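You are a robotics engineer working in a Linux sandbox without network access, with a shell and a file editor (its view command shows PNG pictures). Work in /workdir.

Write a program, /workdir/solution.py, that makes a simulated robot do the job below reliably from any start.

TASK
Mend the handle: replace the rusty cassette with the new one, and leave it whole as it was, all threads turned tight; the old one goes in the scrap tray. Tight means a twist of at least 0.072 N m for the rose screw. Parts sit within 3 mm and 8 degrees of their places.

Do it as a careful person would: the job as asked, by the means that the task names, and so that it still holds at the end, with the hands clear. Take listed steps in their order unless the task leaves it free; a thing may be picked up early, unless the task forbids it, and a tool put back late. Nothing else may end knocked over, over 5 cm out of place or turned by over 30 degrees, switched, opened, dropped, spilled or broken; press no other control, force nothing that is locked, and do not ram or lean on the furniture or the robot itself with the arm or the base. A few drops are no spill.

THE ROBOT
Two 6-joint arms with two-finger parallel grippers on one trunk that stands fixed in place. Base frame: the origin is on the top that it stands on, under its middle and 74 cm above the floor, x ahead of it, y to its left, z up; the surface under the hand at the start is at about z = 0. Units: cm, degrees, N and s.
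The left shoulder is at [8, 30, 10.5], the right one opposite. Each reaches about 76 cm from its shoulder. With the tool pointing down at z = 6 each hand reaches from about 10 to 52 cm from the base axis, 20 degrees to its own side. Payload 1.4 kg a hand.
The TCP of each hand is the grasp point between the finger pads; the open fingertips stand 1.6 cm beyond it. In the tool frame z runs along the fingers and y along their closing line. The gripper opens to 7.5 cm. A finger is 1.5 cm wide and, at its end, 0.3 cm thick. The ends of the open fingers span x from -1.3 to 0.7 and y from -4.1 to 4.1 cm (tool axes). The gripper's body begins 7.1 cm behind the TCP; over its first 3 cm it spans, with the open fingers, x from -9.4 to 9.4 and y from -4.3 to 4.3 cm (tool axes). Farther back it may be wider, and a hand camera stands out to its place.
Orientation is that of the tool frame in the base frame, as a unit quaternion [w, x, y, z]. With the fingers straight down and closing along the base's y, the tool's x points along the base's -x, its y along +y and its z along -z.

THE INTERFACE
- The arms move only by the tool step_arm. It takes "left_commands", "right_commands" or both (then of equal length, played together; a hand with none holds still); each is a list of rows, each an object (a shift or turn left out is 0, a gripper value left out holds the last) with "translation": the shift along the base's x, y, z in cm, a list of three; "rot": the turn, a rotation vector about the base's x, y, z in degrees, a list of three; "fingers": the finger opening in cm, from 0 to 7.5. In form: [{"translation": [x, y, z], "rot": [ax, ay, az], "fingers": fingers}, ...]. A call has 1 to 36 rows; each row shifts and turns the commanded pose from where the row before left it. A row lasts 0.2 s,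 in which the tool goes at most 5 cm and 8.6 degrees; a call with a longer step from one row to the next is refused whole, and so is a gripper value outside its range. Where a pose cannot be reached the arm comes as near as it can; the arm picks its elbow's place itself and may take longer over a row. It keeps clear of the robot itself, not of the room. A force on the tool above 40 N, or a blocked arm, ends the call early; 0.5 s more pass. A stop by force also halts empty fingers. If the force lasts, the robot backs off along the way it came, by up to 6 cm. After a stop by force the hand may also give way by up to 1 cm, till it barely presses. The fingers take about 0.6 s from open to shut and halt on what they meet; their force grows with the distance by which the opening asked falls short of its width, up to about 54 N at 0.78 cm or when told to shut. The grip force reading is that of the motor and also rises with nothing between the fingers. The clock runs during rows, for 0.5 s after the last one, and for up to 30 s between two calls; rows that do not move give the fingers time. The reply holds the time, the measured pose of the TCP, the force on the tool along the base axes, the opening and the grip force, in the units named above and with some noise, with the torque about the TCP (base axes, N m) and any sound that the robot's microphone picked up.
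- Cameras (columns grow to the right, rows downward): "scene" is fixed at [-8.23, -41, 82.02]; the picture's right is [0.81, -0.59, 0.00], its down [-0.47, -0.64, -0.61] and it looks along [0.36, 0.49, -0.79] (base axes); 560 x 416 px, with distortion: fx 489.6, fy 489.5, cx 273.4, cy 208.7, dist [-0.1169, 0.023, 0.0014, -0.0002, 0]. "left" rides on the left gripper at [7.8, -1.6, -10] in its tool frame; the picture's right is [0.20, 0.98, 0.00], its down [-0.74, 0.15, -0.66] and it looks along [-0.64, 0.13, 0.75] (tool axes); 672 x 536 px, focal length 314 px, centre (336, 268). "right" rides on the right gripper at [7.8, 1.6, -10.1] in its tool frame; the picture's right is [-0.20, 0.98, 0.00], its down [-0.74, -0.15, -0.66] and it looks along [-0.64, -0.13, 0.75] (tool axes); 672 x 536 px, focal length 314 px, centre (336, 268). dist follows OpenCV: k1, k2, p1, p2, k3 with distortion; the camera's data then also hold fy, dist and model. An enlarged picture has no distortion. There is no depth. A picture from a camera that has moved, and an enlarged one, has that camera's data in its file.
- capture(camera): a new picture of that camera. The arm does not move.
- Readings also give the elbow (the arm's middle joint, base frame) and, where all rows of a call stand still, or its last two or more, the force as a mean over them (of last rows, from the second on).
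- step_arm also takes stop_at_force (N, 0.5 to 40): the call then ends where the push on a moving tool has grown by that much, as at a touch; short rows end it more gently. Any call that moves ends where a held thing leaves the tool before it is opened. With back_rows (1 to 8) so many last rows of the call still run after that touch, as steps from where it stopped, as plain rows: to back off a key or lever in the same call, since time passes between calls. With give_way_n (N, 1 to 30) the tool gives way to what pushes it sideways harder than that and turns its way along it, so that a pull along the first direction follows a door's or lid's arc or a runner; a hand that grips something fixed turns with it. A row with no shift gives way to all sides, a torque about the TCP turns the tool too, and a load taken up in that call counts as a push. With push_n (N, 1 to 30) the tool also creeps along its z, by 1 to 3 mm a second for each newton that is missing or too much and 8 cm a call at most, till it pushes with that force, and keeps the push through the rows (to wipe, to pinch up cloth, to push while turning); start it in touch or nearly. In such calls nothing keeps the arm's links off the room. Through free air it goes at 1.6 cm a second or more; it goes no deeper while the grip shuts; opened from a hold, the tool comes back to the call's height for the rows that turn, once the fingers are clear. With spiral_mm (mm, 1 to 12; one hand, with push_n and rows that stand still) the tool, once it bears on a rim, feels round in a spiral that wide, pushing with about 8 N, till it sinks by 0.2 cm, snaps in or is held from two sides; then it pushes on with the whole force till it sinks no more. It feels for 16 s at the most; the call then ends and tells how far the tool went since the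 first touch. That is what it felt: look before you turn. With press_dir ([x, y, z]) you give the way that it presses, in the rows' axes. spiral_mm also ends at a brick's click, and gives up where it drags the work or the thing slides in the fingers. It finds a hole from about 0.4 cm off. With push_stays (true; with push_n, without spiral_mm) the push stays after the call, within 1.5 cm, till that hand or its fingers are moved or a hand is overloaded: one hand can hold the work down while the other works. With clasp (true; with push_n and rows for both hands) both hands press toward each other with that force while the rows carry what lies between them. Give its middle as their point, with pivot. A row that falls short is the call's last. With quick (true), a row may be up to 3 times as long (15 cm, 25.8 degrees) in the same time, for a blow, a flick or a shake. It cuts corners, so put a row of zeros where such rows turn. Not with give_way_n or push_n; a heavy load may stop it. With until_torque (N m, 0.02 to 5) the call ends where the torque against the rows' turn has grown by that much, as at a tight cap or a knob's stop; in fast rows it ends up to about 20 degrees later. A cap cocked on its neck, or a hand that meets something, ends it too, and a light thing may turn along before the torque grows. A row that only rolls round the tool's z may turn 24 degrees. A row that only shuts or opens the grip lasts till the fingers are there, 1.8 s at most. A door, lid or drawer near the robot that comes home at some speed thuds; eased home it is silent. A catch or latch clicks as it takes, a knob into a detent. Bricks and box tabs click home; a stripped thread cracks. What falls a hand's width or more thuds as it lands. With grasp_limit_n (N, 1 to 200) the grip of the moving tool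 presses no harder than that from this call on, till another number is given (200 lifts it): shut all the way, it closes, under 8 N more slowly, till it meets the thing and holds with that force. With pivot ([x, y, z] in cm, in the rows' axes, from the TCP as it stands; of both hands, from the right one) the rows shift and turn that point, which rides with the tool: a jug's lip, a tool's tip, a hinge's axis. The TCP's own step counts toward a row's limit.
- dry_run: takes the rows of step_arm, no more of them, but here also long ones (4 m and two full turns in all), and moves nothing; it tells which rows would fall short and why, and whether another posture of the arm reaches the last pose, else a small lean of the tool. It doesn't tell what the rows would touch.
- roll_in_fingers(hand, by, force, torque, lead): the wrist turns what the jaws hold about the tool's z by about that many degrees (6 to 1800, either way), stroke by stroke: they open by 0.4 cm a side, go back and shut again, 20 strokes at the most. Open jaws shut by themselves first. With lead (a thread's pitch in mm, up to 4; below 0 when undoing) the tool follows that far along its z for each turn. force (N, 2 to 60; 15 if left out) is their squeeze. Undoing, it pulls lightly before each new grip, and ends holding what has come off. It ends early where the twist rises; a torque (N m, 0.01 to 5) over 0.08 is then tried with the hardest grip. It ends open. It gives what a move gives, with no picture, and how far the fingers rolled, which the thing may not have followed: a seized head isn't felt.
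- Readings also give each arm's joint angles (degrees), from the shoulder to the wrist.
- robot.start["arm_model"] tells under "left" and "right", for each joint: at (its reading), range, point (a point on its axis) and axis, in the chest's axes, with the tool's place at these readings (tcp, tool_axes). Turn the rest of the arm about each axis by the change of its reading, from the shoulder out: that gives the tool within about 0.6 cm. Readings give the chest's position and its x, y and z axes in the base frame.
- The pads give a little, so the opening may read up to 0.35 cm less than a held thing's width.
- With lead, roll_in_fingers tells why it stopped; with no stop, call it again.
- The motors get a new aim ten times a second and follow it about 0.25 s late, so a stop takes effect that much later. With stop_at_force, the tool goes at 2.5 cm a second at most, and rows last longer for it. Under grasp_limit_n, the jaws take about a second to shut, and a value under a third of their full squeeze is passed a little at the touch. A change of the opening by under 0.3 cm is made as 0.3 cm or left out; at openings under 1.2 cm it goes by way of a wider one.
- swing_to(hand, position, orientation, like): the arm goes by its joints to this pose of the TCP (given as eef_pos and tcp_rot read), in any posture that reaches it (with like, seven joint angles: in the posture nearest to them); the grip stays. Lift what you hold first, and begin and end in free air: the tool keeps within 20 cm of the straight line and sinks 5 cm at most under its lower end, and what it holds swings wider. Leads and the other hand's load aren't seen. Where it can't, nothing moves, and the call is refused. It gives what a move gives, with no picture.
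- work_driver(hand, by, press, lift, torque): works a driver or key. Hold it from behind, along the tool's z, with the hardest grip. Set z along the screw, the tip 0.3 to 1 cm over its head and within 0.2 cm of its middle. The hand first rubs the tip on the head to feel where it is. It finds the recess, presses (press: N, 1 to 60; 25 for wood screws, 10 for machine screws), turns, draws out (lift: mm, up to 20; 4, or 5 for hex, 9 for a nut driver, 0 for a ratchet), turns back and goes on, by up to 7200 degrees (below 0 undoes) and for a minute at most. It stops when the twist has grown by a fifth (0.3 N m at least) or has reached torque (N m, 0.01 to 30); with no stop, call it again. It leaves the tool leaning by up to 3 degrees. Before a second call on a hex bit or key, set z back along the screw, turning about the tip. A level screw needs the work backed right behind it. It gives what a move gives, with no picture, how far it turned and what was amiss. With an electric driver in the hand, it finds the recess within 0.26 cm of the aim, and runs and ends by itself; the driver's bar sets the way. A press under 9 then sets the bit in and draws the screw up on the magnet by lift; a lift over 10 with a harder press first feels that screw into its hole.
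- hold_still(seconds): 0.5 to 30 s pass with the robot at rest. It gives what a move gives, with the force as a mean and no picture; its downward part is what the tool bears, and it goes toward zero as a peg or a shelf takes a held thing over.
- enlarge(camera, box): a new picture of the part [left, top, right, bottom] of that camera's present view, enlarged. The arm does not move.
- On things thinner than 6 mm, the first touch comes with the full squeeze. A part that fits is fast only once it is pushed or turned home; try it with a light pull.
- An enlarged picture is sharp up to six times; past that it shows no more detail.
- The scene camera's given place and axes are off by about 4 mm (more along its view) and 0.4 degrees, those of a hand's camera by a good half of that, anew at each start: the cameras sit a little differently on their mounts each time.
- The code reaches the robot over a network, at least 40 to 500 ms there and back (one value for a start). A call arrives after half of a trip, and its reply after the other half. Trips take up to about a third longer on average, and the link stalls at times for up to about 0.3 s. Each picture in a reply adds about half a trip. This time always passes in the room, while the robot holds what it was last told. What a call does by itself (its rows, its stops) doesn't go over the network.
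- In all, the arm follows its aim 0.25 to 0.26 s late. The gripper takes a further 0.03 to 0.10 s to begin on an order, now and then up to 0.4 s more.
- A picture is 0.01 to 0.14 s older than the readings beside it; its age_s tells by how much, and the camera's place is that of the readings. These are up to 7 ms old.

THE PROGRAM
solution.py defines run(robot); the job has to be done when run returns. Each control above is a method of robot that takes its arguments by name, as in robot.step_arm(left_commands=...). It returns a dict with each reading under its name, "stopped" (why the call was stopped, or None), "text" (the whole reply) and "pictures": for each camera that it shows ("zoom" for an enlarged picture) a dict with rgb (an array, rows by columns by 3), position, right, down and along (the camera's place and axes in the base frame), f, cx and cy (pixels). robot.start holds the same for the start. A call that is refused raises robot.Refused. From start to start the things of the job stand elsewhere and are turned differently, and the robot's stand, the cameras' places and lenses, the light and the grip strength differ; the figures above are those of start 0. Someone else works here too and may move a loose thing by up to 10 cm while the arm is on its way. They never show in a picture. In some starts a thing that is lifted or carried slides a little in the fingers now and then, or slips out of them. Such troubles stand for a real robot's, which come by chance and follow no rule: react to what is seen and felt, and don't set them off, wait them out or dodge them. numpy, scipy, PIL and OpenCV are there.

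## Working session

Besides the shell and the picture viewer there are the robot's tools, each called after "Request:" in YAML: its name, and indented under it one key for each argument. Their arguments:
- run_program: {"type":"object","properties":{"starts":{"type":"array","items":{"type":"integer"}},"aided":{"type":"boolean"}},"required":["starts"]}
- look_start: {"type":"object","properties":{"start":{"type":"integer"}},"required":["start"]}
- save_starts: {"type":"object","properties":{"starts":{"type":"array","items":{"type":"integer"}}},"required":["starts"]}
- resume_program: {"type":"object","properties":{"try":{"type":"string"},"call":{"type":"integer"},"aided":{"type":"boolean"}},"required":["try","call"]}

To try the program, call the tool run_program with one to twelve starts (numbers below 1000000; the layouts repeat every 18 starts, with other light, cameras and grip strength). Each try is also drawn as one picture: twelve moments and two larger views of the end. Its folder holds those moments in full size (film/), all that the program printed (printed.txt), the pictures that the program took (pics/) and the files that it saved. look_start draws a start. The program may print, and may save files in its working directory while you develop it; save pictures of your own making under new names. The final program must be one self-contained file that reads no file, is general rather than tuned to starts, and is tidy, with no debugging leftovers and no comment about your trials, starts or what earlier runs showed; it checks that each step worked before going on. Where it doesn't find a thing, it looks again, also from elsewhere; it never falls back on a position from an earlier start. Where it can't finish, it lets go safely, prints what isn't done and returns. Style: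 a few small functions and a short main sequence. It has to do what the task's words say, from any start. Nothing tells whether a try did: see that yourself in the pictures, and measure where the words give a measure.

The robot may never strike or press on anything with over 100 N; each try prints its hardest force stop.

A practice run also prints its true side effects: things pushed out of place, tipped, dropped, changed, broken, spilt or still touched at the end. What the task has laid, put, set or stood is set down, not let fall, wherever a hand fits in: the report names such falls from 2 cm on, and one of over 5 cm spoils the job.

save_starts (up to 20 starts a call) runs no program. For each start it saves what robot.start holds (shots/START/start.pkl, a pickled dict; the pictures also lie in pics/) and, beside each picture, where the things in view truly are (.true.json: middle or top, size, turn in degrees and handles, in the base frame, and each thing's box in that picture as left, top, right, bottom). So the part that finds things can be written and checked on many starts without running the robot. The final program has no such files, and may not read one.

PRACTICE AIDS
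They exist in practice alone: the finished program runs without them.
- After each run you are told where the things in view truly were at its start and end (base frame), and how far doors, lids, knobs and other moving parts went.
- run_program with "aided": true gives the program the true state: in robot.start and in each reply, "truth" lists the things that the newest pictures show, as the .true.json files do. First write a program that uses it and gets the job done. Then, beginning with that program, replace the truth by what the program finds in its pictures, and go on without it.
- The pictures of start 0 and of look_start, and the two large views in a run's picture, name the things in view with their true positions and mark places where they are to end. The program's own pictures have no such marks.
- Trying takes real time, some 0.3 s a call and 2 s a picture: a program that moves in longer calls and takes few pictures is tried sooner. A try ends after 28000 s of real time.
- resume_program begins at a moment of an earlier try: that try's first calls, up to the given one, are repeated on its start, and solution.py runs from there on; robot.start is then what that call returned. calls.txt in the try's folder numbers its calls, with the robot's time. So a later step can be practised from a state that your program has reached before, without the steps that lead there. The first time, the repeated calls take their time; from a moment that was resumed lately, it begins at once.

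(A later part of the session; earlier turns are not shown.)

```bash
cd /workdir && cat src/4_job.py
```

```text
# ---------------------------------------------------------------- the things

# Table, door, latch, tabs, screw stand and spindle.
FIXED = [(np.eye(4), *solid) for solid in [
    (0, 0, 0, 0, 200, -.4), (-7, 7, -6, 15, 0, DOOR_TOP - .4), (-1.5, 1.5, -7.6, -6, 0, 3), (-9.4, 9.4, 3, 6, 0, 1),
    (7.5, 14.5, -15.5, -12.5, .3, 1.9), (-.4, .4, -.4, .4, 0, SPINDLE_TOP)]]
FINGER = np.array([[x, thick * side, z] for z, thick, back, front in [
    (1.6, .35, -.6, .6), (.4, .6, -1.5, .7), (-1, 1.1, -2.8, 1), (-2.5, 1.8, -4, 1.5), (-4, 2.5, -5, 2)]
    for x in np.linspace(back, front, 5) for side in (0, 1)])
BODY = grid(np.linspace(-4.5, 9.4, 15), np.linspace(-4.3, 4.3, 9), [-7.1])
CAMERA = np.array([7.8, 0, -10])
NARROW, WIDE = 1.45, 3      # openings round a screw: between strokes, and at first
ABOVE_SCREW = PLATE_TOP + 1.3   # the fingertips' height between two strokes
SLIPS = [pose([0, 0, out]) @ about(np.array([0, 0, 1.2]), [0, tip, 0])   # how a part may have moved in the fingers
         for out in (0, .4, .8, 1.2) for tip in (0, -6, 6, -12, 12, -20, 20)]
SPINDLE_PLAY = .035         # of the plate, each way
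HEAD = .87                  # a screw head's width
PUSH = .4                   # aimed so far beyond its play, the plate lies against the spindle
PLAY_OPEN = 1.4             # the fingers come round a part with so much to spare


def near(A, B, period, within=.3):
    """Whether two poses are the same, to so much on the spindle and twice that elsewhere."""
    return (norm((A - B)[:3, 3]) < within * (1 if on_spindle(B) else 3)
            and abs(wrap(yaw_of(A) - yaw_of(B), period)) < (8 if on_spindle(B) else 16))


def hand_points(opening):
    finger = FINGER + [0, opening / 2, 0]
    return np.r_[finger, finger * [1, -1, 1], BODY]


def clear(points, solids, margin=.25):
    return not any(((outside(apply(inv(T), points), *box) < radius + margin) & (points[:, 2] < top + .05)).any()
                   for T, *box, radius, top in solids)


def way_out(T):
    """How far a part at T has to go straight up to be free."""
    return SPINDLE_TOP + .4 - T[2, 3] if on_spindle(T) else 3


def grasp(part, yaw, lean):
    """The tool's pose in the part's frame."""
    return pose([0, 0, part.tip + .55 * np.sin(np.radians(lean))], down(yaw, lean)) @ pose([0, 0, -TIP])


def spots(places, z, yaws=range(0, 360, 30)):
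    return [flat(x, y, z, yaw) for x, y in places for yaw in yaws]


def corners():
    """Places on the door's corners where the plate's screws hang free on both sides."""
    inward = np.sign(DOOR.mean(0) - DOOR)
    return [flat(*(corner + .56 * way), heading(way) + turn) for corner, way in zip(DOOR, inward) for turn in (0, 180)]


def hanging(view, T):
    """How far each screw in the plate at T hangs from where it is lifted out of its thread."""
    return np.array(screw_heads(view, T, TIGHT_TOP - DOOR_TOP - 1))[:, :2] + SPINDLE_PLAY


def fit_of(offsets):
    """The plate's yaw that brings its screws over their threads, and what is left, in shares of what they bear."""
    x, y = offsets[0] - offsets[1]
    yaw = np.degrees(x / np.ptp(SCREWS))
    return yaw, np.max(abs(np.r_[offsets.mean(0) - SPINDLE_PLAY * abs(yaw) / 6, y, yaw]) / [.045, .045, .045, 4])


def retried(work):
    """Lets work on a screw begin anew from above when it fails."""
    def tries(job, *args):
        for _ in range(3):
            try:
                return work(job, *args)
            except Failed as trouble:
                print(f"A screw: {trouble}.")
                job.hand.grip(max(job.hand.width, NARROW))
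                job.hand.rise(11)
        raise Failed("a screw could not be turned")
    return tries


# ---------------------------------------------------------------- the work

class Job:
    def __init__(self, robot):
        self.robot = robot
        self.hands = [Hand(robot, side) for side in ("left", "right")]
        self.hand = self.hands[1]   # the one at work
        self.load = None        # the part that it was last to move
        self.held = None        # that part's pose in the tool's frame while it is held
        *self.parts, self.tray = handle_parts()
        self.lever, self.cover, self.plate, self.rusty, self.new = self.parts
        for part in self.parts[:4]:
            part.T = part.mounted()[0]
        self.origin = None      # of the door's frame
        self.sighted = None     # the yaw at a screw for which the hand's errors are known
        self.tried = []         # poses of the tool that something was in the way of
        self.view = None        # the last close look

    # ---- hands

    def use(self, hand):
        if hand is not self.hand:
            self.hand.stand_aside()
        self.hand = hand

    def use_nearest(self, point):
        if self.held is None:
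            self.use(min(self.hands, key=lambda hand: norm(point - hand.base[:2]) - 8 * (hand is self.hand)))

    def withdraw(self):
        """Sets down what is still held, lets go and takes the hand away."""
        if self.held is not None:
            with suppress(Failed):
                self.park(self.load)
        hand = self.hand
        if self.held is not None:
            hand.move(raised(hand.tool, -hand.tool[2, 3]), speed=.4, stop_at_force=8)
        hand.grip(min(7.5, hand.width + .7))
        with suppress(Failed):
            hand.rise(TRAVEL)
            hand.stand_aside()

    def look_at(self, point, turn=0, short=2):
        """Takes the hand to where its camera looks down on the point."""
        hand = self.hand
        towards = np.r_[min(point[0], 12), point[1]] - hand.base[:2]
        spot = hand.base[:2] + unit(towards) * np.clip(norm(towards) - short, 15, 44)
        hand.travel(pose([*spot, 15], down(heading(towards) + turn, 8)))

    # ---- finding things

    def survey(self):
        """Finds the door, and lets each hand learn its errors by it."""
        scene = View(self.robot.start["pictures"]["scene"])
        self.origin = match_door(scene, grid(np.arange(15, 45, .7), np.arange(-35, 25, .7), [0], [0]))[:3, 3]
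        print("door", self.origin, true_things("rose cover"))  #DEV
        for hand in self.hands:
            hand.origin = self.origin
        for hand in self.hands:
            self.use(hand)
            hand.grip(7.5)
            seen, tips = 0, [side for side in (1, -1) if not hand.sight_tip(side)]
            for turn, short in ((0, 4), (45, 2), (-45, 2), (20, 8), (-20, 0), (0, 10)):
                self.look_at([0, 4.5], turn, short)
                seen += hand.sight_door(first=not seen)
                tips = [side for side in tips if not hand.sight_tip(side)]
                if seen >= 3 and not tips:
                    break
            print("   tips left", tips, hand.error[MOUNT])  #DEV
            if not seen:
                raise Failed(f"the {hand.side} hand does not see the door")

    def close_look(self, part, guesses, reach=1, turn=10):
        """The part's pose near one of the guesses by an enlarged picture, or None."""
        self.view = view = self.hand.zoom(apply(guesses[0], np.concatenate(part.bodies)), reach + .3)
        found = part.measure(view, guesses, reach, turn)
        report(self, part, view, guesses[0], found)  #DEV
        return found if found is not None and found[2, 3] > min(T[2, 3] for T in guesses) - .8 else None

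    def spot(self, part):
        """Looks for the part from where the hand is. Tells whether it was found."""
        view, known = self.hand.look(), part.T is not None
        report(self, part, view, None, None)  #DEV
        guesses = part.likely(view, resting(part, self.origin, yaw_of(part.T) if known else 0))
        if known:
            guesses = [T for T in (part.T, *part.mounted()[:1]) if view.shows(view.project(T[:3, 3]))] + guesses
        for T in guesses:
            T = self.close_look(part, [T], 1.2, 44 if part is self.plate else 90)
            if T is not None and all(other.likeness(view, T) < part.likeness(view, T) + .2
                                     for other in self.parts if abs(other.radius - part.radius) < .2):
                part.T = T
                return True
        return False

    def find(self, part):
        """Looks for the part where it was or seems to be, then all over the table."""
        scene = View(self.robot.capture(camera="scene")["pictures"]["scene"])
        scene.T = pose(-self.origin) @ scene.T
        hints = [T[:2, 3] for T in (part.T, *part.likely(scene, resting(part, self.origin))[:1]) if T is not None]
        table = grid([16, 28, 40], np.arange(-40, 40, 14)) - self.origin[:2]
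        for point in hints + sorted(table, key=lambda point: norm(point - (hints + [0])[0])):
            self.use_nearest(point)
            self.look_at(point)
            self.hand.sight_door()
            if self.spot(part):
                return
        raise Failed(f"the {part.name} cannot be found")

    def locate(self, part):
        T = self.close_look(part, [part.T])
        if T is None:
            raise Failed("it is not where it was")
        part.T = T

    def see_held(self, part):
        """Notes how the part truly sits in the fingers."""
        T = self.close_look(part, [self.hand.tool @ slip @ self.held for slip in SLIPS], .25)
        if T is not None:
            self.held = inv(self.hand.tool) @ T

    # ---- planning

    def others(self, part):
        return [other for other in self.parts if other is not part and other.T is not None]

    def solids(self, part):
        """What stands in the way of a hand that moves the part."""
        pole = (pose(-self.origin), 0, 0, 0, 0, 5.5, 99)
        walls = [] if self.tray.T is None else [(self.tray.T, *box, .1, self.tray.height) for box in (
            (-6, 6, 5, 5), (-6, 6, -5, -5), (6, 6, -5, 5), (-6, -6, -5, 5))]
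        return FIXED + [pole] + walls + [other.solid() for other in self.others(part)]

    def parking(self, part):
        """The free places on the door at which the part can be left."""
        if part is self.lever:
            places = spots([(-5.6, -8), (5.6, -8)], .8, [0])
        elif part is self.plate:
            places = corners()
        else:
            places = spots([(4, 7), (-4, 7), (0, 11.8)], DOOR_TOP, range(0, 360, 30))
        body = part.band(-9, 0, .4)
        for room in (5, 2, 0):  # for the hand that takes the new cassette
            solids = [(other.T, *other.box, other.radius + room * (other is self.new), 99)
                      for other in self.others(part) if not on_spindle(other.T)]
            if free := [place for place in places if clear(apply(place, body), solids, .5)]:
                return free
        raise Failed("there is no room for it")

    def cost(self, hand, tool):
        """The effort of a pose of the tool, which is more where it was tried in vain."""
        return hand.effort(tool) + 6 * sum(norm((tool - tried)[:3, 3]) < 1 and norm(tool[:, 0] - tried[:, 0]) < .4
                                           for tried in self.tried)

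    def usable(self, hand, part, T, G, spare=1):
        """Whether the hand, with the grasp G, can take the part up from T or leave it there."""
        tool = T @ G
        farther = pose(spare * np.r_[unit(tool[:2, 3] - hand.base[:2]), 0]) @ tool
        lift = TRAVEL - tool[2, 3] if part is self.plate and spare > 0 else way_out(T)
        return (clear(apply(tool, hand_points(2 * part.radius + PLAY_OPEN)), self.solids(part), .3 * spare)
                and norm(apply(tool, CAMERA)[:2] - hand.base[:2]) > 9 + spare
                and all(hand.reaches(each, 5 + 4 * spare) for each in (tool, raised(farther, lift))))

    def plans(self, part, T, places):
        """The hands and grasps that can take a part from T to one of the places, the easiest first."""
        for lean in (0, 7, 14, 21, 28):
            ways = [(hand, grasp(part, yaw, lean)) for hand in self.hands for yaw in part.yaws]
            for hand, G in sorted(ways, key=lambda way: self.cost(way[0], T @ way[1]) + min(
                    way[0].effort(place @ way[1]) for place in places)):
                if self.usable(hand, part, T, G) and any(self.usable(hand, part, place, G) for place in places):
                    yield hand, G

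    def stops(self, part, places):
        """The places, and then spots on the door from which a new grip takes the part to one of them."""
        yield places
        for spot in self.parking(part):
            if next(self.plans(part, spot, places), None):
                yield [spot]

    def choose_grasp(self, part, places):
        for goals in self.stops(part, places):
            for way in self.plans(part, part.T, goals):
                return way
        raise Failed("no hand can take it where it has to go")

    def choose_place(self, part, places):
        G = inv(self.held)
        for goals in chain(self.stops(part, places), [self.parking(part)]):
            for place in sorted(goals, key=lambda place: self.cost(self.hand, place @ G)):
                if self.usable(self.hand, part, place, G, spare=0):
                    return place
        raise Failed("the hand cannot put it down anywhere")

    # ---- moving parts

    def bring(self, part, places, within=.3):
        """Takes the part to one of the places(), through whatever happens to it on the way."""
        self.load, self.tried, laid, balks = part, [], False, 0
        for _ in range(10):
            try:
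                if self.held is None:
                    if (laid or part in (self.rusty, self.new)) and any(near(part.T, T, part.period, within) for T in places()):
                        return
                    self.pick(part, places())
                    balks = 0
                if self.held is not None:
                    laid = False
                    self.put(part, self.choose_place(part, places() if balks < 2 else self.parking(part)))
                    laid = True
            except Failed as trouble:
                print(f"The {part.name}: {trouble}.")
                balks += 1
                self.recover(part)
                if isinstance(trouble, Stuck) and part is self.plate:
                    for y in SCREWS:
                        self.undo(y, 2)
        raise Failed(f"the {part.name} could not be moved")

    def park(self, part):
        self.bring(part, lambda: self.parking(part))

    def mount(self, part):
        self.bring(part, part.mounted)

    def mount_plate(self):
        for _ in range(6):
            self.centre_screws()
            try:
                return self.mount(self.plate)
            except Askew as trouble:
                print(f"The plate: {trouble}.")
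                self.park(self.plate)
        raise Failed("the screws do not enter their threads")

    def scrap(self, part):
        def places():
            middle = self.tray.T[:2, 3]
            return spots([middle + .8 * unit(hand.base[:2] - middle) for hand in self.hands], .4)

        self.bring(part, places, .7)

    def holds(self, part):
< truncated lines 325-371 >
...ut of the fingers")

    def lower(self, goal, slack, beyond=0):
        """Goes down to the goal. A stop on the way may be the joints' friction, so it tries again."""
        for force in (8, 8, 12):
            self.hand.move(raised(goal, -beyond), speed=.4, stop_at_force=force)
            print("   lowered", self.hand.force, (self.hand.tool - goal)[:3, 3], rotvec(self.hand.tool[:3, :3] @ goal[:3, :3].T))  #DEV
            if (self.hand.tool - goal)[2, 3] < slack:
                return
        self.tried.append(goal)
        raise Failed("something is in the way down")

    def put(self, part, place):
        hand = self.hand
        print("   to", place[:3, 3], round(yaw_of(place)), "yaw", round(yaw_of(place @ inv(self.held))), TRUTH.get("t"), "call", TRUTH.get("n"))  #DEV
        hand.travel(raised(place, way_out(place) + .5) @ inv(self.held))
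        hand.sight_door()
        if part is self.rusty and place[2, 3] < DOOR_TOP:
            place = pose(self.tray_shift()) @ place
        self.see_held(part)
        goal = place @ inv(self.held)
        if not self.holds(part) or not self.usable(hand, part, place, inv(self.held), spare=-.5):
            raise Failed("it has slid in the fingers")
        hand.settle(raised(goal, way_out(place) - .1 if on_spindle(place) else 2), .05)
        if part is self.plate and on_spindle(place):
            goal = self.lower_screws(place)
        if part.snaps and on_spindle(place):
            self.snap_home(goal)
        else:
            self.lower(goal, .25 if on_spindle(place) else .8, beyond=.2)
            hand.move(raised(goal, max(0, (hand.tool - goal)[2, 3])))
        part.T, self.held = place, None
        hand.grip(min(7.5, 2 * part.radius + PLAY_OPEN))
        hand.move(raised(goal, way_out(place)))
        self.locate(part)
        if part is self.plate and on_spindle(place) and not all(self.stands(LOOSE_TOP)):
            raise Askew("a screw has missed its thread")

    def lift_screws(self):
        """Lifts the plate level and in a corner of its play, so that it takes both screws up in a known place."""
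        hand = self.hand
        self.see_held(self.plate)
        seen = hand.tool @ self.held
        goal = flat(*seen[:3, 3], 180 * round(yaw_of(seen) / 180)) @ pose([PUSH, PUSH, .22]) @ inv(self.held)
        hand.move(goal)
        hand.turn_to(goal)
        screws(hand, "lift", True)  #DEV
        hand.move(raised(goal, 1.2), speed=.65)

    def lower_screws(self, place):
        """Lowers the plate in the same corner till its screws are in. Gives the tool's goal."""
        hand = self.hand
        self.lower(raised(place, 3) @ inv(self.held), .3)
        for height in (1.9, 1.15):
            self.see_held(self.plate)
            yaw, amiss = fit_of(hanging(self.view, hand.tool @ self.held))
            print("   own", *hanging(self.view, hand.tool @ self.held) - SPINDLE_PLAY, "yaw", round(yaw, 1), "amiss", round(amiss, 2))  #DEV
            if not amiss < 1.25:
                raise Askew("its screws do not hang right")
            goal = place @ flat(PUSH, PUSH, 0, yaw) @ inv(self.held)
            self.lower(raised(goal, height), .3)
            hand.turn_to(goal)
        self.close_look(self.plate, [hand.tool @ self.held]); dump("last", hand, hand.look(), goal=goal, held=self.held); screws(hand, "drop", True)  #DEV
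        hand.move(raised(goal, .18), speed=1)
        dump("down", hand, hand.look(), goal=goal, held=self.held)  #DEV
        return goal

    def tray_shift(self):
        """How far the tray under the hand is from where it was taken to be."""
        expected = self.tray.T
        found = self.close_look(self.tray, [expected])
        if found is not None:
            self.tray.T = found
        elif not self.spot(self.tray):
            self.find(self.tray)
            raise Failed("the tray was not under it")
        if not near(self.tray.T, expected, 180, .7):
            raise Failed("the tray has moved")
        return (self.tray.T - expected)[:3, 3]

    def snap_home(self, goal):
        """Presses harder and harder till the part is heard to snap."""
        hand = self.hand
        hand.heard = ""
        self.lower(goal, .8, beyond=.2)
        for depth in np.arange(1, 3, .3):
            pressed = hand.move(raised(goal, -depth), speed=.2)
            print("   pressed", hand.force, (hand.tool - goal)[:3, 3], hand.width)  #DEV
            if "snap" in hand.heard or not pressed:
                break
        hand.move(raised(hand.tool, .1))
        if "snap" not in hand.heard:
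            raise Failed("it does not snap home")

    # ---- screws

    def centre_screws(self):
        """Sees to it that the screws hang rightly in the parked plate."""
        gap = .3
        for _ in range(12):
            self.find(self.plate)
            offsets = hanging(self.view, self.plate.T)
            print("   hang", *offsets, np.round(fit_of(offsets), 2))  #DEV
            if fit_of(offsets)[1] < 1:
                return
            if not any(near(self.plate.T, corner, 180, .13) for corner in corners()):
                self.park(self.plate)
            elif not np.isnan(offsets).any():
                worse = norm(offsets * [1, 2], axis=1).argmax()
                with suppress(Failed):
                    gap = self.push_screw(worse, offsets[worse], gap)
        raise Failed("the screws do not hang rightly in the plate")

    def push_screw(self, index, offset, gap):
        """Closes the fingers farther and farther, so high over the plate, till one has pushed the head into place.

        Gives the gap for the next time: more if they dragged the plate, and less if they missed the head."""
        plate, way = self.plate, -unit(offset)
        spot = [*[0, SCREWS[index]] + .3 * way - SPINDLE_PLAY, plate.height + gap + TIP]
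        ways = [(hand, pose(spot, down(heading(way) + turn))) for hand in self.hands for turn in (90, -90)]
        ways = [(hand, G) for hand, G in ways if hand.reaches(plate.T @ G)
                and clear(apply(plate.T @ G, hand_points(WIDE)), self.solids(plate))]
        if not ways:
            raise Failed("no hand reaches the screw")
        hand, G = min(ways, key=lambda way: way[0].effort(plate.T @ way[1]) - 3 * (way[0] is self.hand))
        self.use(hand)
        hand.travel(raised(plate.T @ G, 2), fingers=WIDE)
        hand.sight_door()
        self.locate(plate)
        hand.settle(flat(*plate.T[:3, 3] + [0, 0, .6], yaw_of(plate.T)) @ G)
        self.locate(plate)
        hand.settle(flat(*plate.T[:3, 3], yaw_of(plate.T)) @ G, .05)
        opening, before = HEAD + 2 * (.3 + .1), plate.T
        for _ in range(8):
            hand.step([{"fingers": opening + more} for more in (1.05, .7, .35, 0)] + [{}, {"fingers": WIDE}, {}])
            self.locate(plate)
            left = -hanging(self.view, plate.T)[index] @ way
            print("   pushed", round(opening, 2), round(left, 3), hanging(self.view, plate.T)[index], (inv(plate.T @ G) @ hand.tool)[:3, 3])  #DEV
            dragged = norm((plate.T - before)[:2, 3]) > .16
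            if dragged or not left > .015:
                break
            opening = max(opening - 1.8 * left, HEAD + .1)
        hand.rise(hand.tool[2, 3] + 2)
        return gap + .07 * dragged - .07 * (opening == HEAD + .1 and left > norm(offset) / 2 and not dragged)

    def choose_stroke(self, y):
        """Takes the hand that can turn farthest at the screw. Gives the yaws of its stroke to the left."""
        def stroke(hand):
            runs = groupby(range(-88, 89, 8), lambda yaw: hand.reaches(at_screw(y * 1.4, yaw, ABOVE_SCREW)))
            return max((list(run) for reached, run in runs if reached), key=len, default=[])

        self.use(max(self.hands, key=lambda hand: len(stroke(hand)) + 2 * (hand is self.hand)))
        yaws = stroke(self.hand)
        if len(yaws) < 6:
            raise Failed("no hand reaches the screws")
        return steps(yaws[0], yaws[-1])

    def feel_plate(self, y, yaw):
        """Lowers the fingers round the screw. Gives the height at which they touch the plate."""
        hand, self.sighted = self.hand, None
        hand.travel(at_screw(y, yaw, SPINDLE_TOP + 1.5), fingers=WIDE)
        hand.sight_door()
        way = [hand.within_reach(at_screw(y, yaw, z)) for z in (SPINDLE_TOP + .3, 7.6)]
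        hand.follow(way, speed=.5, stop_at_force=10)
        hand.settle(way[-1], .05)
        hand.move(at_screw(y, yaw, PLATE_TOP + .4), speed=.3, stop_at_force=8)
        for force in (4, 4, 6):
            hand.move(at_screw(y, yaw, PLATE_TOP - .5), speed=.1, stop_at_force=force)
            print("   touch", hand.force, hand.tool[:3, 3])  #DEV
            if hand.tool[2, 3] - TIP < PLATE_TOP + .17:
                break
        if abs(hand.tool[2, 3] - TIP - PLATE_TOP) > .3:
            raise Failed("the fingers do not come down round the screw")
        return hand.tool[2, 3] - TIP

    def stroke(self, y, yaws, z, pace=25, **options):
        """Grips the screw with the tips at height z and turns it through the yaws. Tells whether it held it."""
        hand = self.hand
        self.roll_back(y, yaws[0])
        if self.sighted != yaws[0]:
            hand.sight_door()
            hand.settle(at_screw(y, yaws[0], ABOVE_SCREW))
        rows = hand.rows([at_screw(y, yaws[0], z)], .8) + [{}, {"fingers": 0}]
        turn = [at_screw(y, yaw, z) for yaw in yaws[1:]]
        if pace > 8:
            hand.step(rows + hand.rows(turn, turn=pace) + [{}], quick=True)
        elif hand.step(rows + [{}]):
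            hand.step(hand.rows(turn, turn=pace) + [{}], **options)
        print("    ", (hand.tool - at_screw(y, 0, z))[:3, 3], round(z, 2), hand.force, hand.twist, hand.width, TRUTH["t"])  #DEV
        self.sighted = yaws[0] if .55 < hand.width < 1 else None
        return self.sighted is not None

    def roll_back(self, y, yaw):
        """Lets go and turns to the yaw, above the screw and away from the spindle."""
        hand = self.hand
        yaws, goal = steps(wrap(yaw_of(hand.tool) - 90 * np.sign(y)), yaw), at_screw(y, yaw, ABOVE_SCREW)
        rows = [{"fingers": max(hand.width, NARROW)}] + hand.rows([at_screw(y * 1.05, yaws[0], ABOVE_SCREW)]) + [{}]
        rows += hand.rows([at_screw(y * 1.4, yaw, ABOVE_SCREW) for yaw in yaws[1:]], turn=25)
        hand.step(rows + hand.rows([goal]) + [{"fingers": NARROW}], quick=True)
        print("  | back", (hand.tool - goal)[:3, 3], hand.force, end="")  #DEV
        if norm((hand.tool - goal)[:3, 3]) > .2 or abs((inv(goal) @ hand.tool)[1, 3]) > .12:
            hand.settle(goal, .1)

    def spin(self, y, yaws, level, out, turns):
        """Turns a screw that stands out by so many turns. After a missed grip it starts from square on."""
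        way, misses = np.sign(yaws[-1] - yaws[0]), 0
        while turns > 0:
            stroke = yaws[np.argmax(abs(yaws) < 52):] if out < .3 or misses else yaws
            if self.stroke(y, stroke, level + np.clip(PITCH * out, 0, .3)):
                turns, out, misses = turns - np.ptp(stroke) / 360, out + way * np.ptp(stroke) / 360, 0
            elif (misses := misses + 1) > 2:
                raise Failed("the fingers have lost the screw")

    def leave_screw(self, y, yaws):
        self.roll_back(y, square_on(yaws))
        way = [self.hand.within_reach(at_screw(y * 1.4, square_on(yaws), z)) for z in (7, 10)]
        self.hand.follow(way, stop_at_force=15)

    def stands(self, top):
        """For each screw, whether it is seen upright in its hole with its top at that height."""
        self.use_nearest(np.zeros(2))
        self.hand.travel(pose([-2, 0, 13], down(0)))
        self.hand.sight_door()
        view = self.hand.zoom([[0, y, top] for y in SCREWS], 1.5)
        dump("heads", self.hand, view, top=top, plate=np.eye(4))  #DEV
        offsets = screw_heads(view, np.eye(4), top)
        print("HEADS", top, offsets); screws(self.hand, "truly", True)  #DEV
        return [norm(offset) < .12 for offset in offsets]

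    @retried
    def undo(self, y, turns=THREAD + 1.4):
        yaws = self.choose_stroke(y)
        print("SCREW", y, self.hand.side, yaws[0], yaws[-1], TRUTH.get("t"), "call", TRUTH.get("n"))  #DEV
        level = self.feel_plate(y, square_on(yaws))
        self.spin(y, yaws, level, 0, turns)
        self.stroke(y, square_on(yaws, 20) + np.array([5, -20, -20, 20]), level + .35, pace=8)   # into the thread's mouth
        self.leave_screw(y, yaws)

    @retried
    def tighten(self, y):
        """Runs the screw down, and turns on till the fingers slip."""
        yaws = self.choose_stroke(y)[::-1]
        print("SCREW", y, self.hand.side, yaws[0], yaws[-1], TRUTH.get("t"), "call", TRUTH.get("n"))  #DEV
        level = self.feel_plate(y, square_on(yaws))
        self.spin(y, yaws, level, THREAD - .3, THREAD - 1)
        firm, stops = yaws[np.argmax(abs(yaws) < 52):], 0
        for _ in range(int(4 * 360 / np.ptp(firm))):
            held = self.stroke(y, firm, level + .05, pace=8, until_torque=1.6 * TIGHT)
            stops = stops + 1 if held and self.hand.stopped else 0
            if stops == 2:
                break
        else:
            raise Failed("the screw does not get tight")
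        self.stroke(y, firm[:4], level + .05, pace=5)
        self.leave_screw(y, yaws)
        if not self.stands(TIGHT_TOP)[SCREWS.index(y)]:
            raise Failed("the screw's head is not down on the plate")


def square_on(yaws, room=12):
    return np.clip(0, yaws.min() + room, yaws.max() - room)


def steps(a, b):
    return np.linspace(a, b, int(abs(b - a) / 24) + 2)


def at_screw(y, yaw, z):
    """The tool with its tips at height z round a screw. At yaw 0 the fingers' slim side faces the spindle."""
    return pose([0, y, z + TIP], down(90 * np.sign(y) + yaw))


def run(robot):
    robot = Spy(robot)  #DEV
    job = Job(robot)
    STATE["job"] = job  #DEV
    plan = [
        ("find the door", job.survey),
        ("find the new cassette", job.find, job.new),
        ("find the scrap tray", job.find, job.tray),
        ("pull off the lever", job.park, job.lever),
        ("pull off the cover", job.park, job.cover),
        ("undo the first screw", job.undo, SCREWS[0]),
        ("undo the second screw", job.undo, SCREWS[1]),
        ("lift off the plate", job.park, job.plate),
        ("scrap the rusty cassette", job.scrap, job.rusty),
        ("fit the new cassette", job.mount, job.new),
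        ("fit the plate", job.mount_plate),
        ("tighten the first screw", job.tighten, SCREWS[0]),
        ("tighten the second screw", job.tighten, SCREWS[1]),
        ("press on the cover", job.mount, job.cover),
        ("press on the lever", job.mount, job.lever)]
    for done, (_, step, *things) in enumerate(plan):
        try:
            step(*things)
        except (Failed, robot.Refused) as trouble:
            print(f"Not done, as {trouble}: " + ", ".join(name for name, *_ in plan[done:]) + ".")
            break
    job.withdraw()
```

```bash
cd /workdir && sed -n 322,375p src/4_job.py; cat src/3_hand.py
```

```text
        self.bring(part, places, .7)

    def holds(self, part):
        return self.held is not None and abs(self.hand.width - 2 * part.radius) < .5

    def recover(self, part):
        """Comes straight up, and looks for the part unless it is still in the fingers."""
        hand = self.hand
        hand.step([{}] * 4)
        if not self.holds(part):
            self.held = None
            hand.grip(min(7.5, 2 * part.radius + PLAY_OPEN))
        hand.rise(11)
        if self.held is None:
            self.find(part)

    def pick(self, part, places):
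        """Takes the part up, unless it turns out to lie otherwise than was planned for."""
        hand, G = self.choose_grasp(part, places)
        print("PLAN", part.name, hand.side, "yaw", round(yaw_of(part.T @ G)), "lean", round(180 - tilt_of(G)), TRUTH.get("t"), "call", TRUTH.get("n"))  #DEV
        self.use(hand)
        self.tried.append(part.T @ G)
        hand.travel(raised(part.T @ G, way_out(part.T)), fingers=min(7.5, 2 * part.radius + PLAY_OPEN))
        self.tried.pop()
        hand.sight_door()
        expected = part.T
        self.locate(part)
        if not near(part.T, expected, part.period, .4):
            return
        goal = part.T @ G
        hand.settle(raised(goal, min(way_out(part.T), part.height + .3)), .12)
        self.lower(goal, .45)
        hand.settle(goal)
        hand.grip(0)
        print("   gripped", hand.width, hand.force, (inv(goal) @ hand.tool)[:3, 3])  #DEV
        self.held = inv(G)
        if not self.holds(part):
            raise Failed("it is not between the fingers")
        if part is self.plate and on_spindle(part.T):
            self.lift_screws()
        for force in (40, 40) if part.snaps else (15, 25):
            if hand.move(raised(goal, way_out(part.T)), speed=.8, stop_at_force=force) or not self.holds(part):
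                break
        else:
            hand.move(goal, speed=.4, stop_at_force=8)
            self.held = None
            raise Stuck("it does not come off")
        print("   lifted", hand.width, hand.force, (inv(raised(goal, way_out(part.T))) @ hand.tool)[:3, 3])  #DEV
        if not self.holds(part):
            raise Failed("it has slipped out of the fingers")

    def lower(self, goal, slack, beyond=0):
        """Goes down to the goal. A stop on the way may be the joints' friction, so it tries again."""
        for force in (8, 8, 12):
# ---------------------------------------------------------------- the arms

JOINTS = [0, 1, 3, 4, 5, 6]
# How far the readings may be off: joints, camera mount, base, sag and wrist, which last, and the
# play of the tool's pose, which changes with the posture.
DOUBT = np.r_[1, .7, 1.2, 3, 3, 4, [.17] * 3, [.2] * 3, 1.5, 1.5, .7, .5, [.3] * 3, [.06] * 3, [.2] * 3]
MOUNT, PLAY = slice(6, 12), slice(19, 25)
TRAVEL = 13.6               # at this height of the TCP, hand and load clear everything


class Hand:
    """One arm, which learns from its camera how far its readings are from the truth."""

    def __init__(self, robot, side):
        self.robot, self.side = robot, side
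        model, chest = robot.start["arm_model"][side], np.array(robot.start["chest position"])
        self.axis, self.point, self.zero, self.range = (
            np.array(model[key])[JOINTS] for key in ("axis", "point", "at", "range"))
        self.point = self.point + chest
        axes = Rotation.from_matrix(np.transpose(model["tool_axes"])).as_matrix()
        self.rest = pose(model["tcp"] + chest, axes)
        self.origin = np.zeros(3)
        self.error, self.cov, self.learnt_at = np.zeros(len(DOUBT)), np.diag(DOUBT ** 2), np.zeros(6)
        self.heard = ""
        self.take(robot.start)
        self.aim = self.read
        self.wide = self.view(robot.start["pictures"][side])

    def take(self, reply):
        w, x, y, z = reply[self.side + "_tcp_rot"]
        self.read = pose(reply[self.side + "_eef_pos"], Rotation.from_quat([x, y, z, w]).as_matrix())
        self.q = np.array(reply[self.side + "_joint angles"])[JOINTS]
        self.width = reply[self.side + "_grip_width"]
        self.force = np.array(reply.get(self.side + "_mean force", reply[self.side + "_force"]))
        self.twist = reply[self.side + "_moment"][2]
        self.heard += str(reply.get("heard", ""))
        self.stopped = reply.get("stopped")
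        self.reply = reply  #DEV

    def chain(self, q):
        """The tool's pose at these joint angles, and each joint's axis and place."""
        T, axes, points = np.eye(4), [], []
        for axis, point, turn in zip(self.axis, self.point, q - self.zero):
            axes.append(T[:3, :3] @ axis)
            points.append(apply(T, point))
            T = T @ about(point, axis * turn)
        return T @ self.rest, np.array(axes), np.array(points)

    def joints(self, read):
        """The joint angles for a pose, or None."""
        q, azimuth = self.zero.copy(), heading(read[:3, 3] - self.point[0])
        q[0], q[5] = azimuth * self.axis[0, 2], wrap(yaw_of(read) - azimuth) * self.axis[5, 2]
        for _ in range(12):
            T, axes, points = self.chain(q)
            miss = np.r_[read[:3, 3] - T[:3, 3], rotvec(read[:3, :3] @ T[:3, :3].T)]
            if abs(miss).max() < .01:
                return q
            J = np.r_[np.radians(np.cross(axes, T[:3, 3] - points)).T, axes.T]
            step = np.linalg.solve(J.T @ J + 1e-6 * np.eye(6), J.T @ miss)
            q = q + step * min(1, 25 / abs(step).max())
        return None

    def fading(self, q):
        keep = np.ones(len(DOUBT))
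        keep[PLAY] = np.exp(-norm((q - self.learnt_at) * [1, 1, 1, 1, 1, .2]) / 15)
        return keep

    def true(self, read, q, error=None):
        """Where the tool truly is when it reads so."""
        e = self.error * self.fading(q) if error is None else error
        _, axes, points = self.chain(q)
        turns = e[:6].copy()
        turns[1] += e[15] * (norm(points[3, :2] - points[0, :2]) / 35 - 1)
        T = pose(e[12:15] - self.origin)
        for axis, point, turn in zip(axes, points, turns):
            T = T @ about(point, axis * turn)
        T = T @ pose(e[16:19] @ [axes[4], np.cross(axes[5], axes[4]), axes[5]]) @ read
        return pose(T[:3, 3] + e[19:22], rot(e[22:25]) @ T[:3, :3])

    @property
    def tool(self):
        return self.true(self.read, self.q)

    @property
    def base(self):
        return self.point[0] - self.origin

    def order(self, goal):
        """The reading at which the tool truly is at the goal, and its joint angles or None."""
        read, q = pose(self.origin) @ goal, self.q
        for _ in range(2):
            read = read @ inv(self.true(read, q)) @ goal
            q = self.joints(read)
            if q is None:
                return read, None
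        return read @ inv(self.true(read, q)) @ goal, q

    def reaches(self, goal, roll=6):
        """Whether the arm gets there with a bent elbow, short of its joints' ends and with so much roll to spare."""
        q = self.order(goal)[1]
        return q is not None and q[2] > 20 and np.all(abs(q - self.range.mean(1)) < np.ptp(self.range, axis=1) / 2 - [2, 2, 2, 2, 2, roll])

    def effort(self, goal):
        """Grows with the reach and with the wrist's roll."""
        out = goal[:2, 3] - self.base[:2]
        return norm(out) / 2 + abs(wrap(yaw_of(goal) - heading(out))) / 15

    def within_reach(self, goal):
        """The goal, leant outward as far as the arm needs that."""
        x, y = unit(goal[:2, 3] - self.base[:2])
        for lean in range(0, 46, 3):
            leant = about(goal[:3, 3], [lean * y, -lean * x, 0]) @ goal
            if self.reaches(leant, roll=0):
                return leant
        raise Failed(f"the {self.side} hand cannot reach {goal[:3, 3].round(1)}")

    def hover(self, T, height):
        return self.within_reach(raised(T, height - T[2, 3]))

    # ---- moving

    def step(self, rows, **options):
        """Plays rows while the other hand holds its pose. Tells whether they ran to the end."""
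        for i in range(0, len(rows), 36):
            commands = {side + "_commands": [{}] * len(rows[i:i + 36]) for side in ("left", "right")}
            commands[self.side + "_commands"] = rows[i:i + 36]
            reply = self.robot.step_arm(**commands, **options)
            self.take(reply)
            if self.stopped or "out of reach" in reply["text"]:
                print("   stop:", (reply["stopped"] or reply["text"].split("out of reach")[1].split("\n")[0])[:200 - 120 * bool(self.stopped)], self.tool[:3, 3])  #DEV
                self.aim = self.read
                return False
        return True

    def rows(self, goals, speed=2.5, turn=8.4):
        """The rows that lead straight from goal to goal."""
        rows = []
        for goal in goals:
            read = self.order(goal)[0]
            rows += rows_between(self.aim, read, speed, turn)
            self.aim = read
        return rows

    def follow(self, goals, speed=2.5, **options):
        return self.step(self.rows(goals, speed) + [{}], **options)

    def travel(self, goal, fingers=None):
        """Up, across and down to the goal, leaning outward wherever the arm needs that."""
        goals = [self.within_reach(goal)]
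        if norm((goal - self.tool)[:2, 3]) > 1.5 or abs(wrap(yaw_of(goal) - yaw_of(self.tool))) > 20:
            height = max(TRAVEL, goal[2, 3])
            a, b = (self.order(self.hover(T, height))[1] for T in (self.tool, goal))
            way = np.linspace(a, b, int(abs(b - a).max() / 24) + 2)
            goals = [self.hover(self.true(self.chain(q)[0], q), height) for q in way] + goals
        rows = self.rows(goals, 3)
        if fingers is not None:
            rows[len(rows) // 2]["fingers"] = fingers
        if not self.step(rows + [{}]):
            raise Failed(f"the {self.side} hand was stopped on its way")

    def move(self, goal, **options):
        return self.follow([goal], **options)

    def settle(self, goal, within=.07):
        """In free air: takes out what the soft joints have left of the way to the goal."""
        read = self.order(goal)[0]
        rows = rows_between(self.aim, read)
        self.aim = read
        if norm(rows[0]["translation"]) > .03 or norm(rows[0]["rot"]) > .2:
            self.step(rows + [{}])
        for gain in (.9, .7, .6):
            shift, turn = read[:3, 3] - self.read[:3, 3], rotvec(read[:3, :3] @ self.read[:3, :3].T)
            if norm(shift) < within and norm(turn) < .7:
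                break
            self.step(rows_between(pose(), nudge(gain * np.r_[shift, turn])) + [{}])

    def rise(self, height):
        self.move(self.hover(self.tool, max(height, self.tool[2, 3])), speed=.8)

    def stand_aside(self):
        """Folds the arm to its own side, where it is out of the other's way."""
        self.travel(flat(*self.base[:2], 0, 40 * np.sign(self.point[0, 1])) @ pose([24, 0, 15], down(0)), fingers=7.5)

    def grip(self, opening):
        self.step([{"fingers": opening}, {}, {}])

    # ---- seeing

    def view(self, picture):
        view = View(picture)
        view.mount = inv(self.read) @ view.T
        view.T = self.camera(view)
        return view

    def camera(self, view):
        return self.tool @ view.mount @ nudge(self.error[MOUNT])

    def look(self):
        self.wide = self.view(self.robot.capture(camera=self.side)["pictures"][self.side])
        return self.wide

    def zoom(self, points, margin):
        """An enlarged picture of the points and so many cm round them."""
        wide, points = self.wide, np.reshape(points, (-1, 3))
        wide.T = self.camera(wide)
        pixels = np.clip(wide.project(points), 0, wide.size)
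        span = np.ptp(pixels, axis=0) + 2 * margin * wide.scale(points.mean(0))
        half = wide.size / 2 * np.clip(max(span / wide.size), 1 / 6, .9)
        middle = np.clip((pixels.min(0) + pixels.max(0)) / 2, half, wide.size - half)
        box = [int(round(edge)) for edge in np.r_[middle - half, middle + half]]
        return self.view(self.robot.enlarge(camera=self.side, box=box)["pictures"]["zoom"])

    def learn(self, view, misfit):
        """Kalman update of the arm's errors by misfit(tool, camera), unless that is implausible."""
        keep = self.fading(self.q)
        root = np.linalg.cholesky(self.cov * np.outer(keep, keep) + np.diag(DOUBT ** 2 * (1 - keep ** 2) + 1e-10))

        def residuals(z):
            error = self.error * keep + root @ z
            tool = self.true(self.read, self.q, error)
            return np.r_[misfit(tool, tool @ view.mount @ nudge(error[MOUNT])), z]

        fit = least_squares(residuals, np.zeros(len(DOUBT)), method="lm", ftol=1e-3)
        self.cost = fit.cost  #DEV
        if fit.cost > 14:
            return False
        self.error, self.learnt_at = self.error * keep + root @ fit.x, self.q
        self.cov = root @ inv(fit.jac.T @ fit.jac) @ root.T
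        view.T = self.camera(view)
        return True

    def sight_door(self, first=False):
        """Corrects the arm's errors by the door's edges. Tells whether enough of them were seen."""
        view = self.look()
        before = self.tool  #DEV
        if first:
            view.T = inv(match_door(view, grid(*[np.arange(-5, 5, .5)] * 2, [0], [-8, -4, 0, 4, 8]))) @ view.T
        edges = door_edges(view, 24 if first else 10)
        for kept in [edges] + [edges[:i] + edges[i + 1:] for i in range(len(edges))]:
            if len(kept) >= (3 if first else 2) and self.learn(view, lambda _, camera: edge_misfit(camera, kept)):
                print("   door", self.side, len(kept), "of", len(edges), round(self.cost, 1), self.tool[:3, 3] - before[:3, 3], rotvec(self.tool[:3, :3] @ before[:3, :3].T))  #DEV
                return True
        print("   door NOT SEEN", self.side, len(edges)); dump("nodoor", self, view)  #DEV
        return False

    def turn_to(self, goal):
        """Under a sideways load, which the readings do not show: turns the tool as the goal, by the door's edges."""
        def residuals(x):
            camera = pose(x[:3]) @ about(tool[:3, 3], x[3:]) @ view.T
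            return np.r_[edge_misfit(camera, edges) if edges else [], x / [.1, .1, .1, .4, .4, .4]]

        for _ in range(6):
            view, tool = self.look(), self.tool
            edges = door_edges(view, 10)
            bend = least_squares(residuals, np.zeros(6), loss="soft_l1").x
            turn = rotvec(goal[:3, :3] @ tool[:3, :3].T) - bend[3:]
            print("   turn", len(edges), "read", (tool - goal)[:3, 3], "bend", bend, "turn", turn, self.force); self.turn = turn  #DEV
            if norm(turn[:2]) < .22 and abs(turn[2]) < .5:
                break
            self.step(rows_between(pose(), nudge(np.r_[0, 0, 0, turn])) + [{}])

    def sight_tip(self, side):
        """Corrects the camera's place on the hand by one fingertip."""
        corner = np.array([.57, side * (self.width / 2 + .15), TIP])
        view = self.zoom(apply(self.tool, corner), 0)
        pixel = fingertip(view)
        dump("tip", self, view)  #DEV
        return pixel is not None and self.learn(
            view, lambda tool, camera: (view.project(apply(tool, corner), camera) - pixel) / 2.5)


def rows_between(a, b, longest=4.5, widest=8.4):
    shift, turn = b[:3, 3] - a[:3, 3], rotvec(b[:3, :3] @ a[:3, :3].T)
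    count = int(max(norm(shift) / longest, norm(turn) / widest)) + 1
    return [{"translation": (shift / count).tolist(), "rot": (turn / count).tolist()} for _ in range(count)]
```

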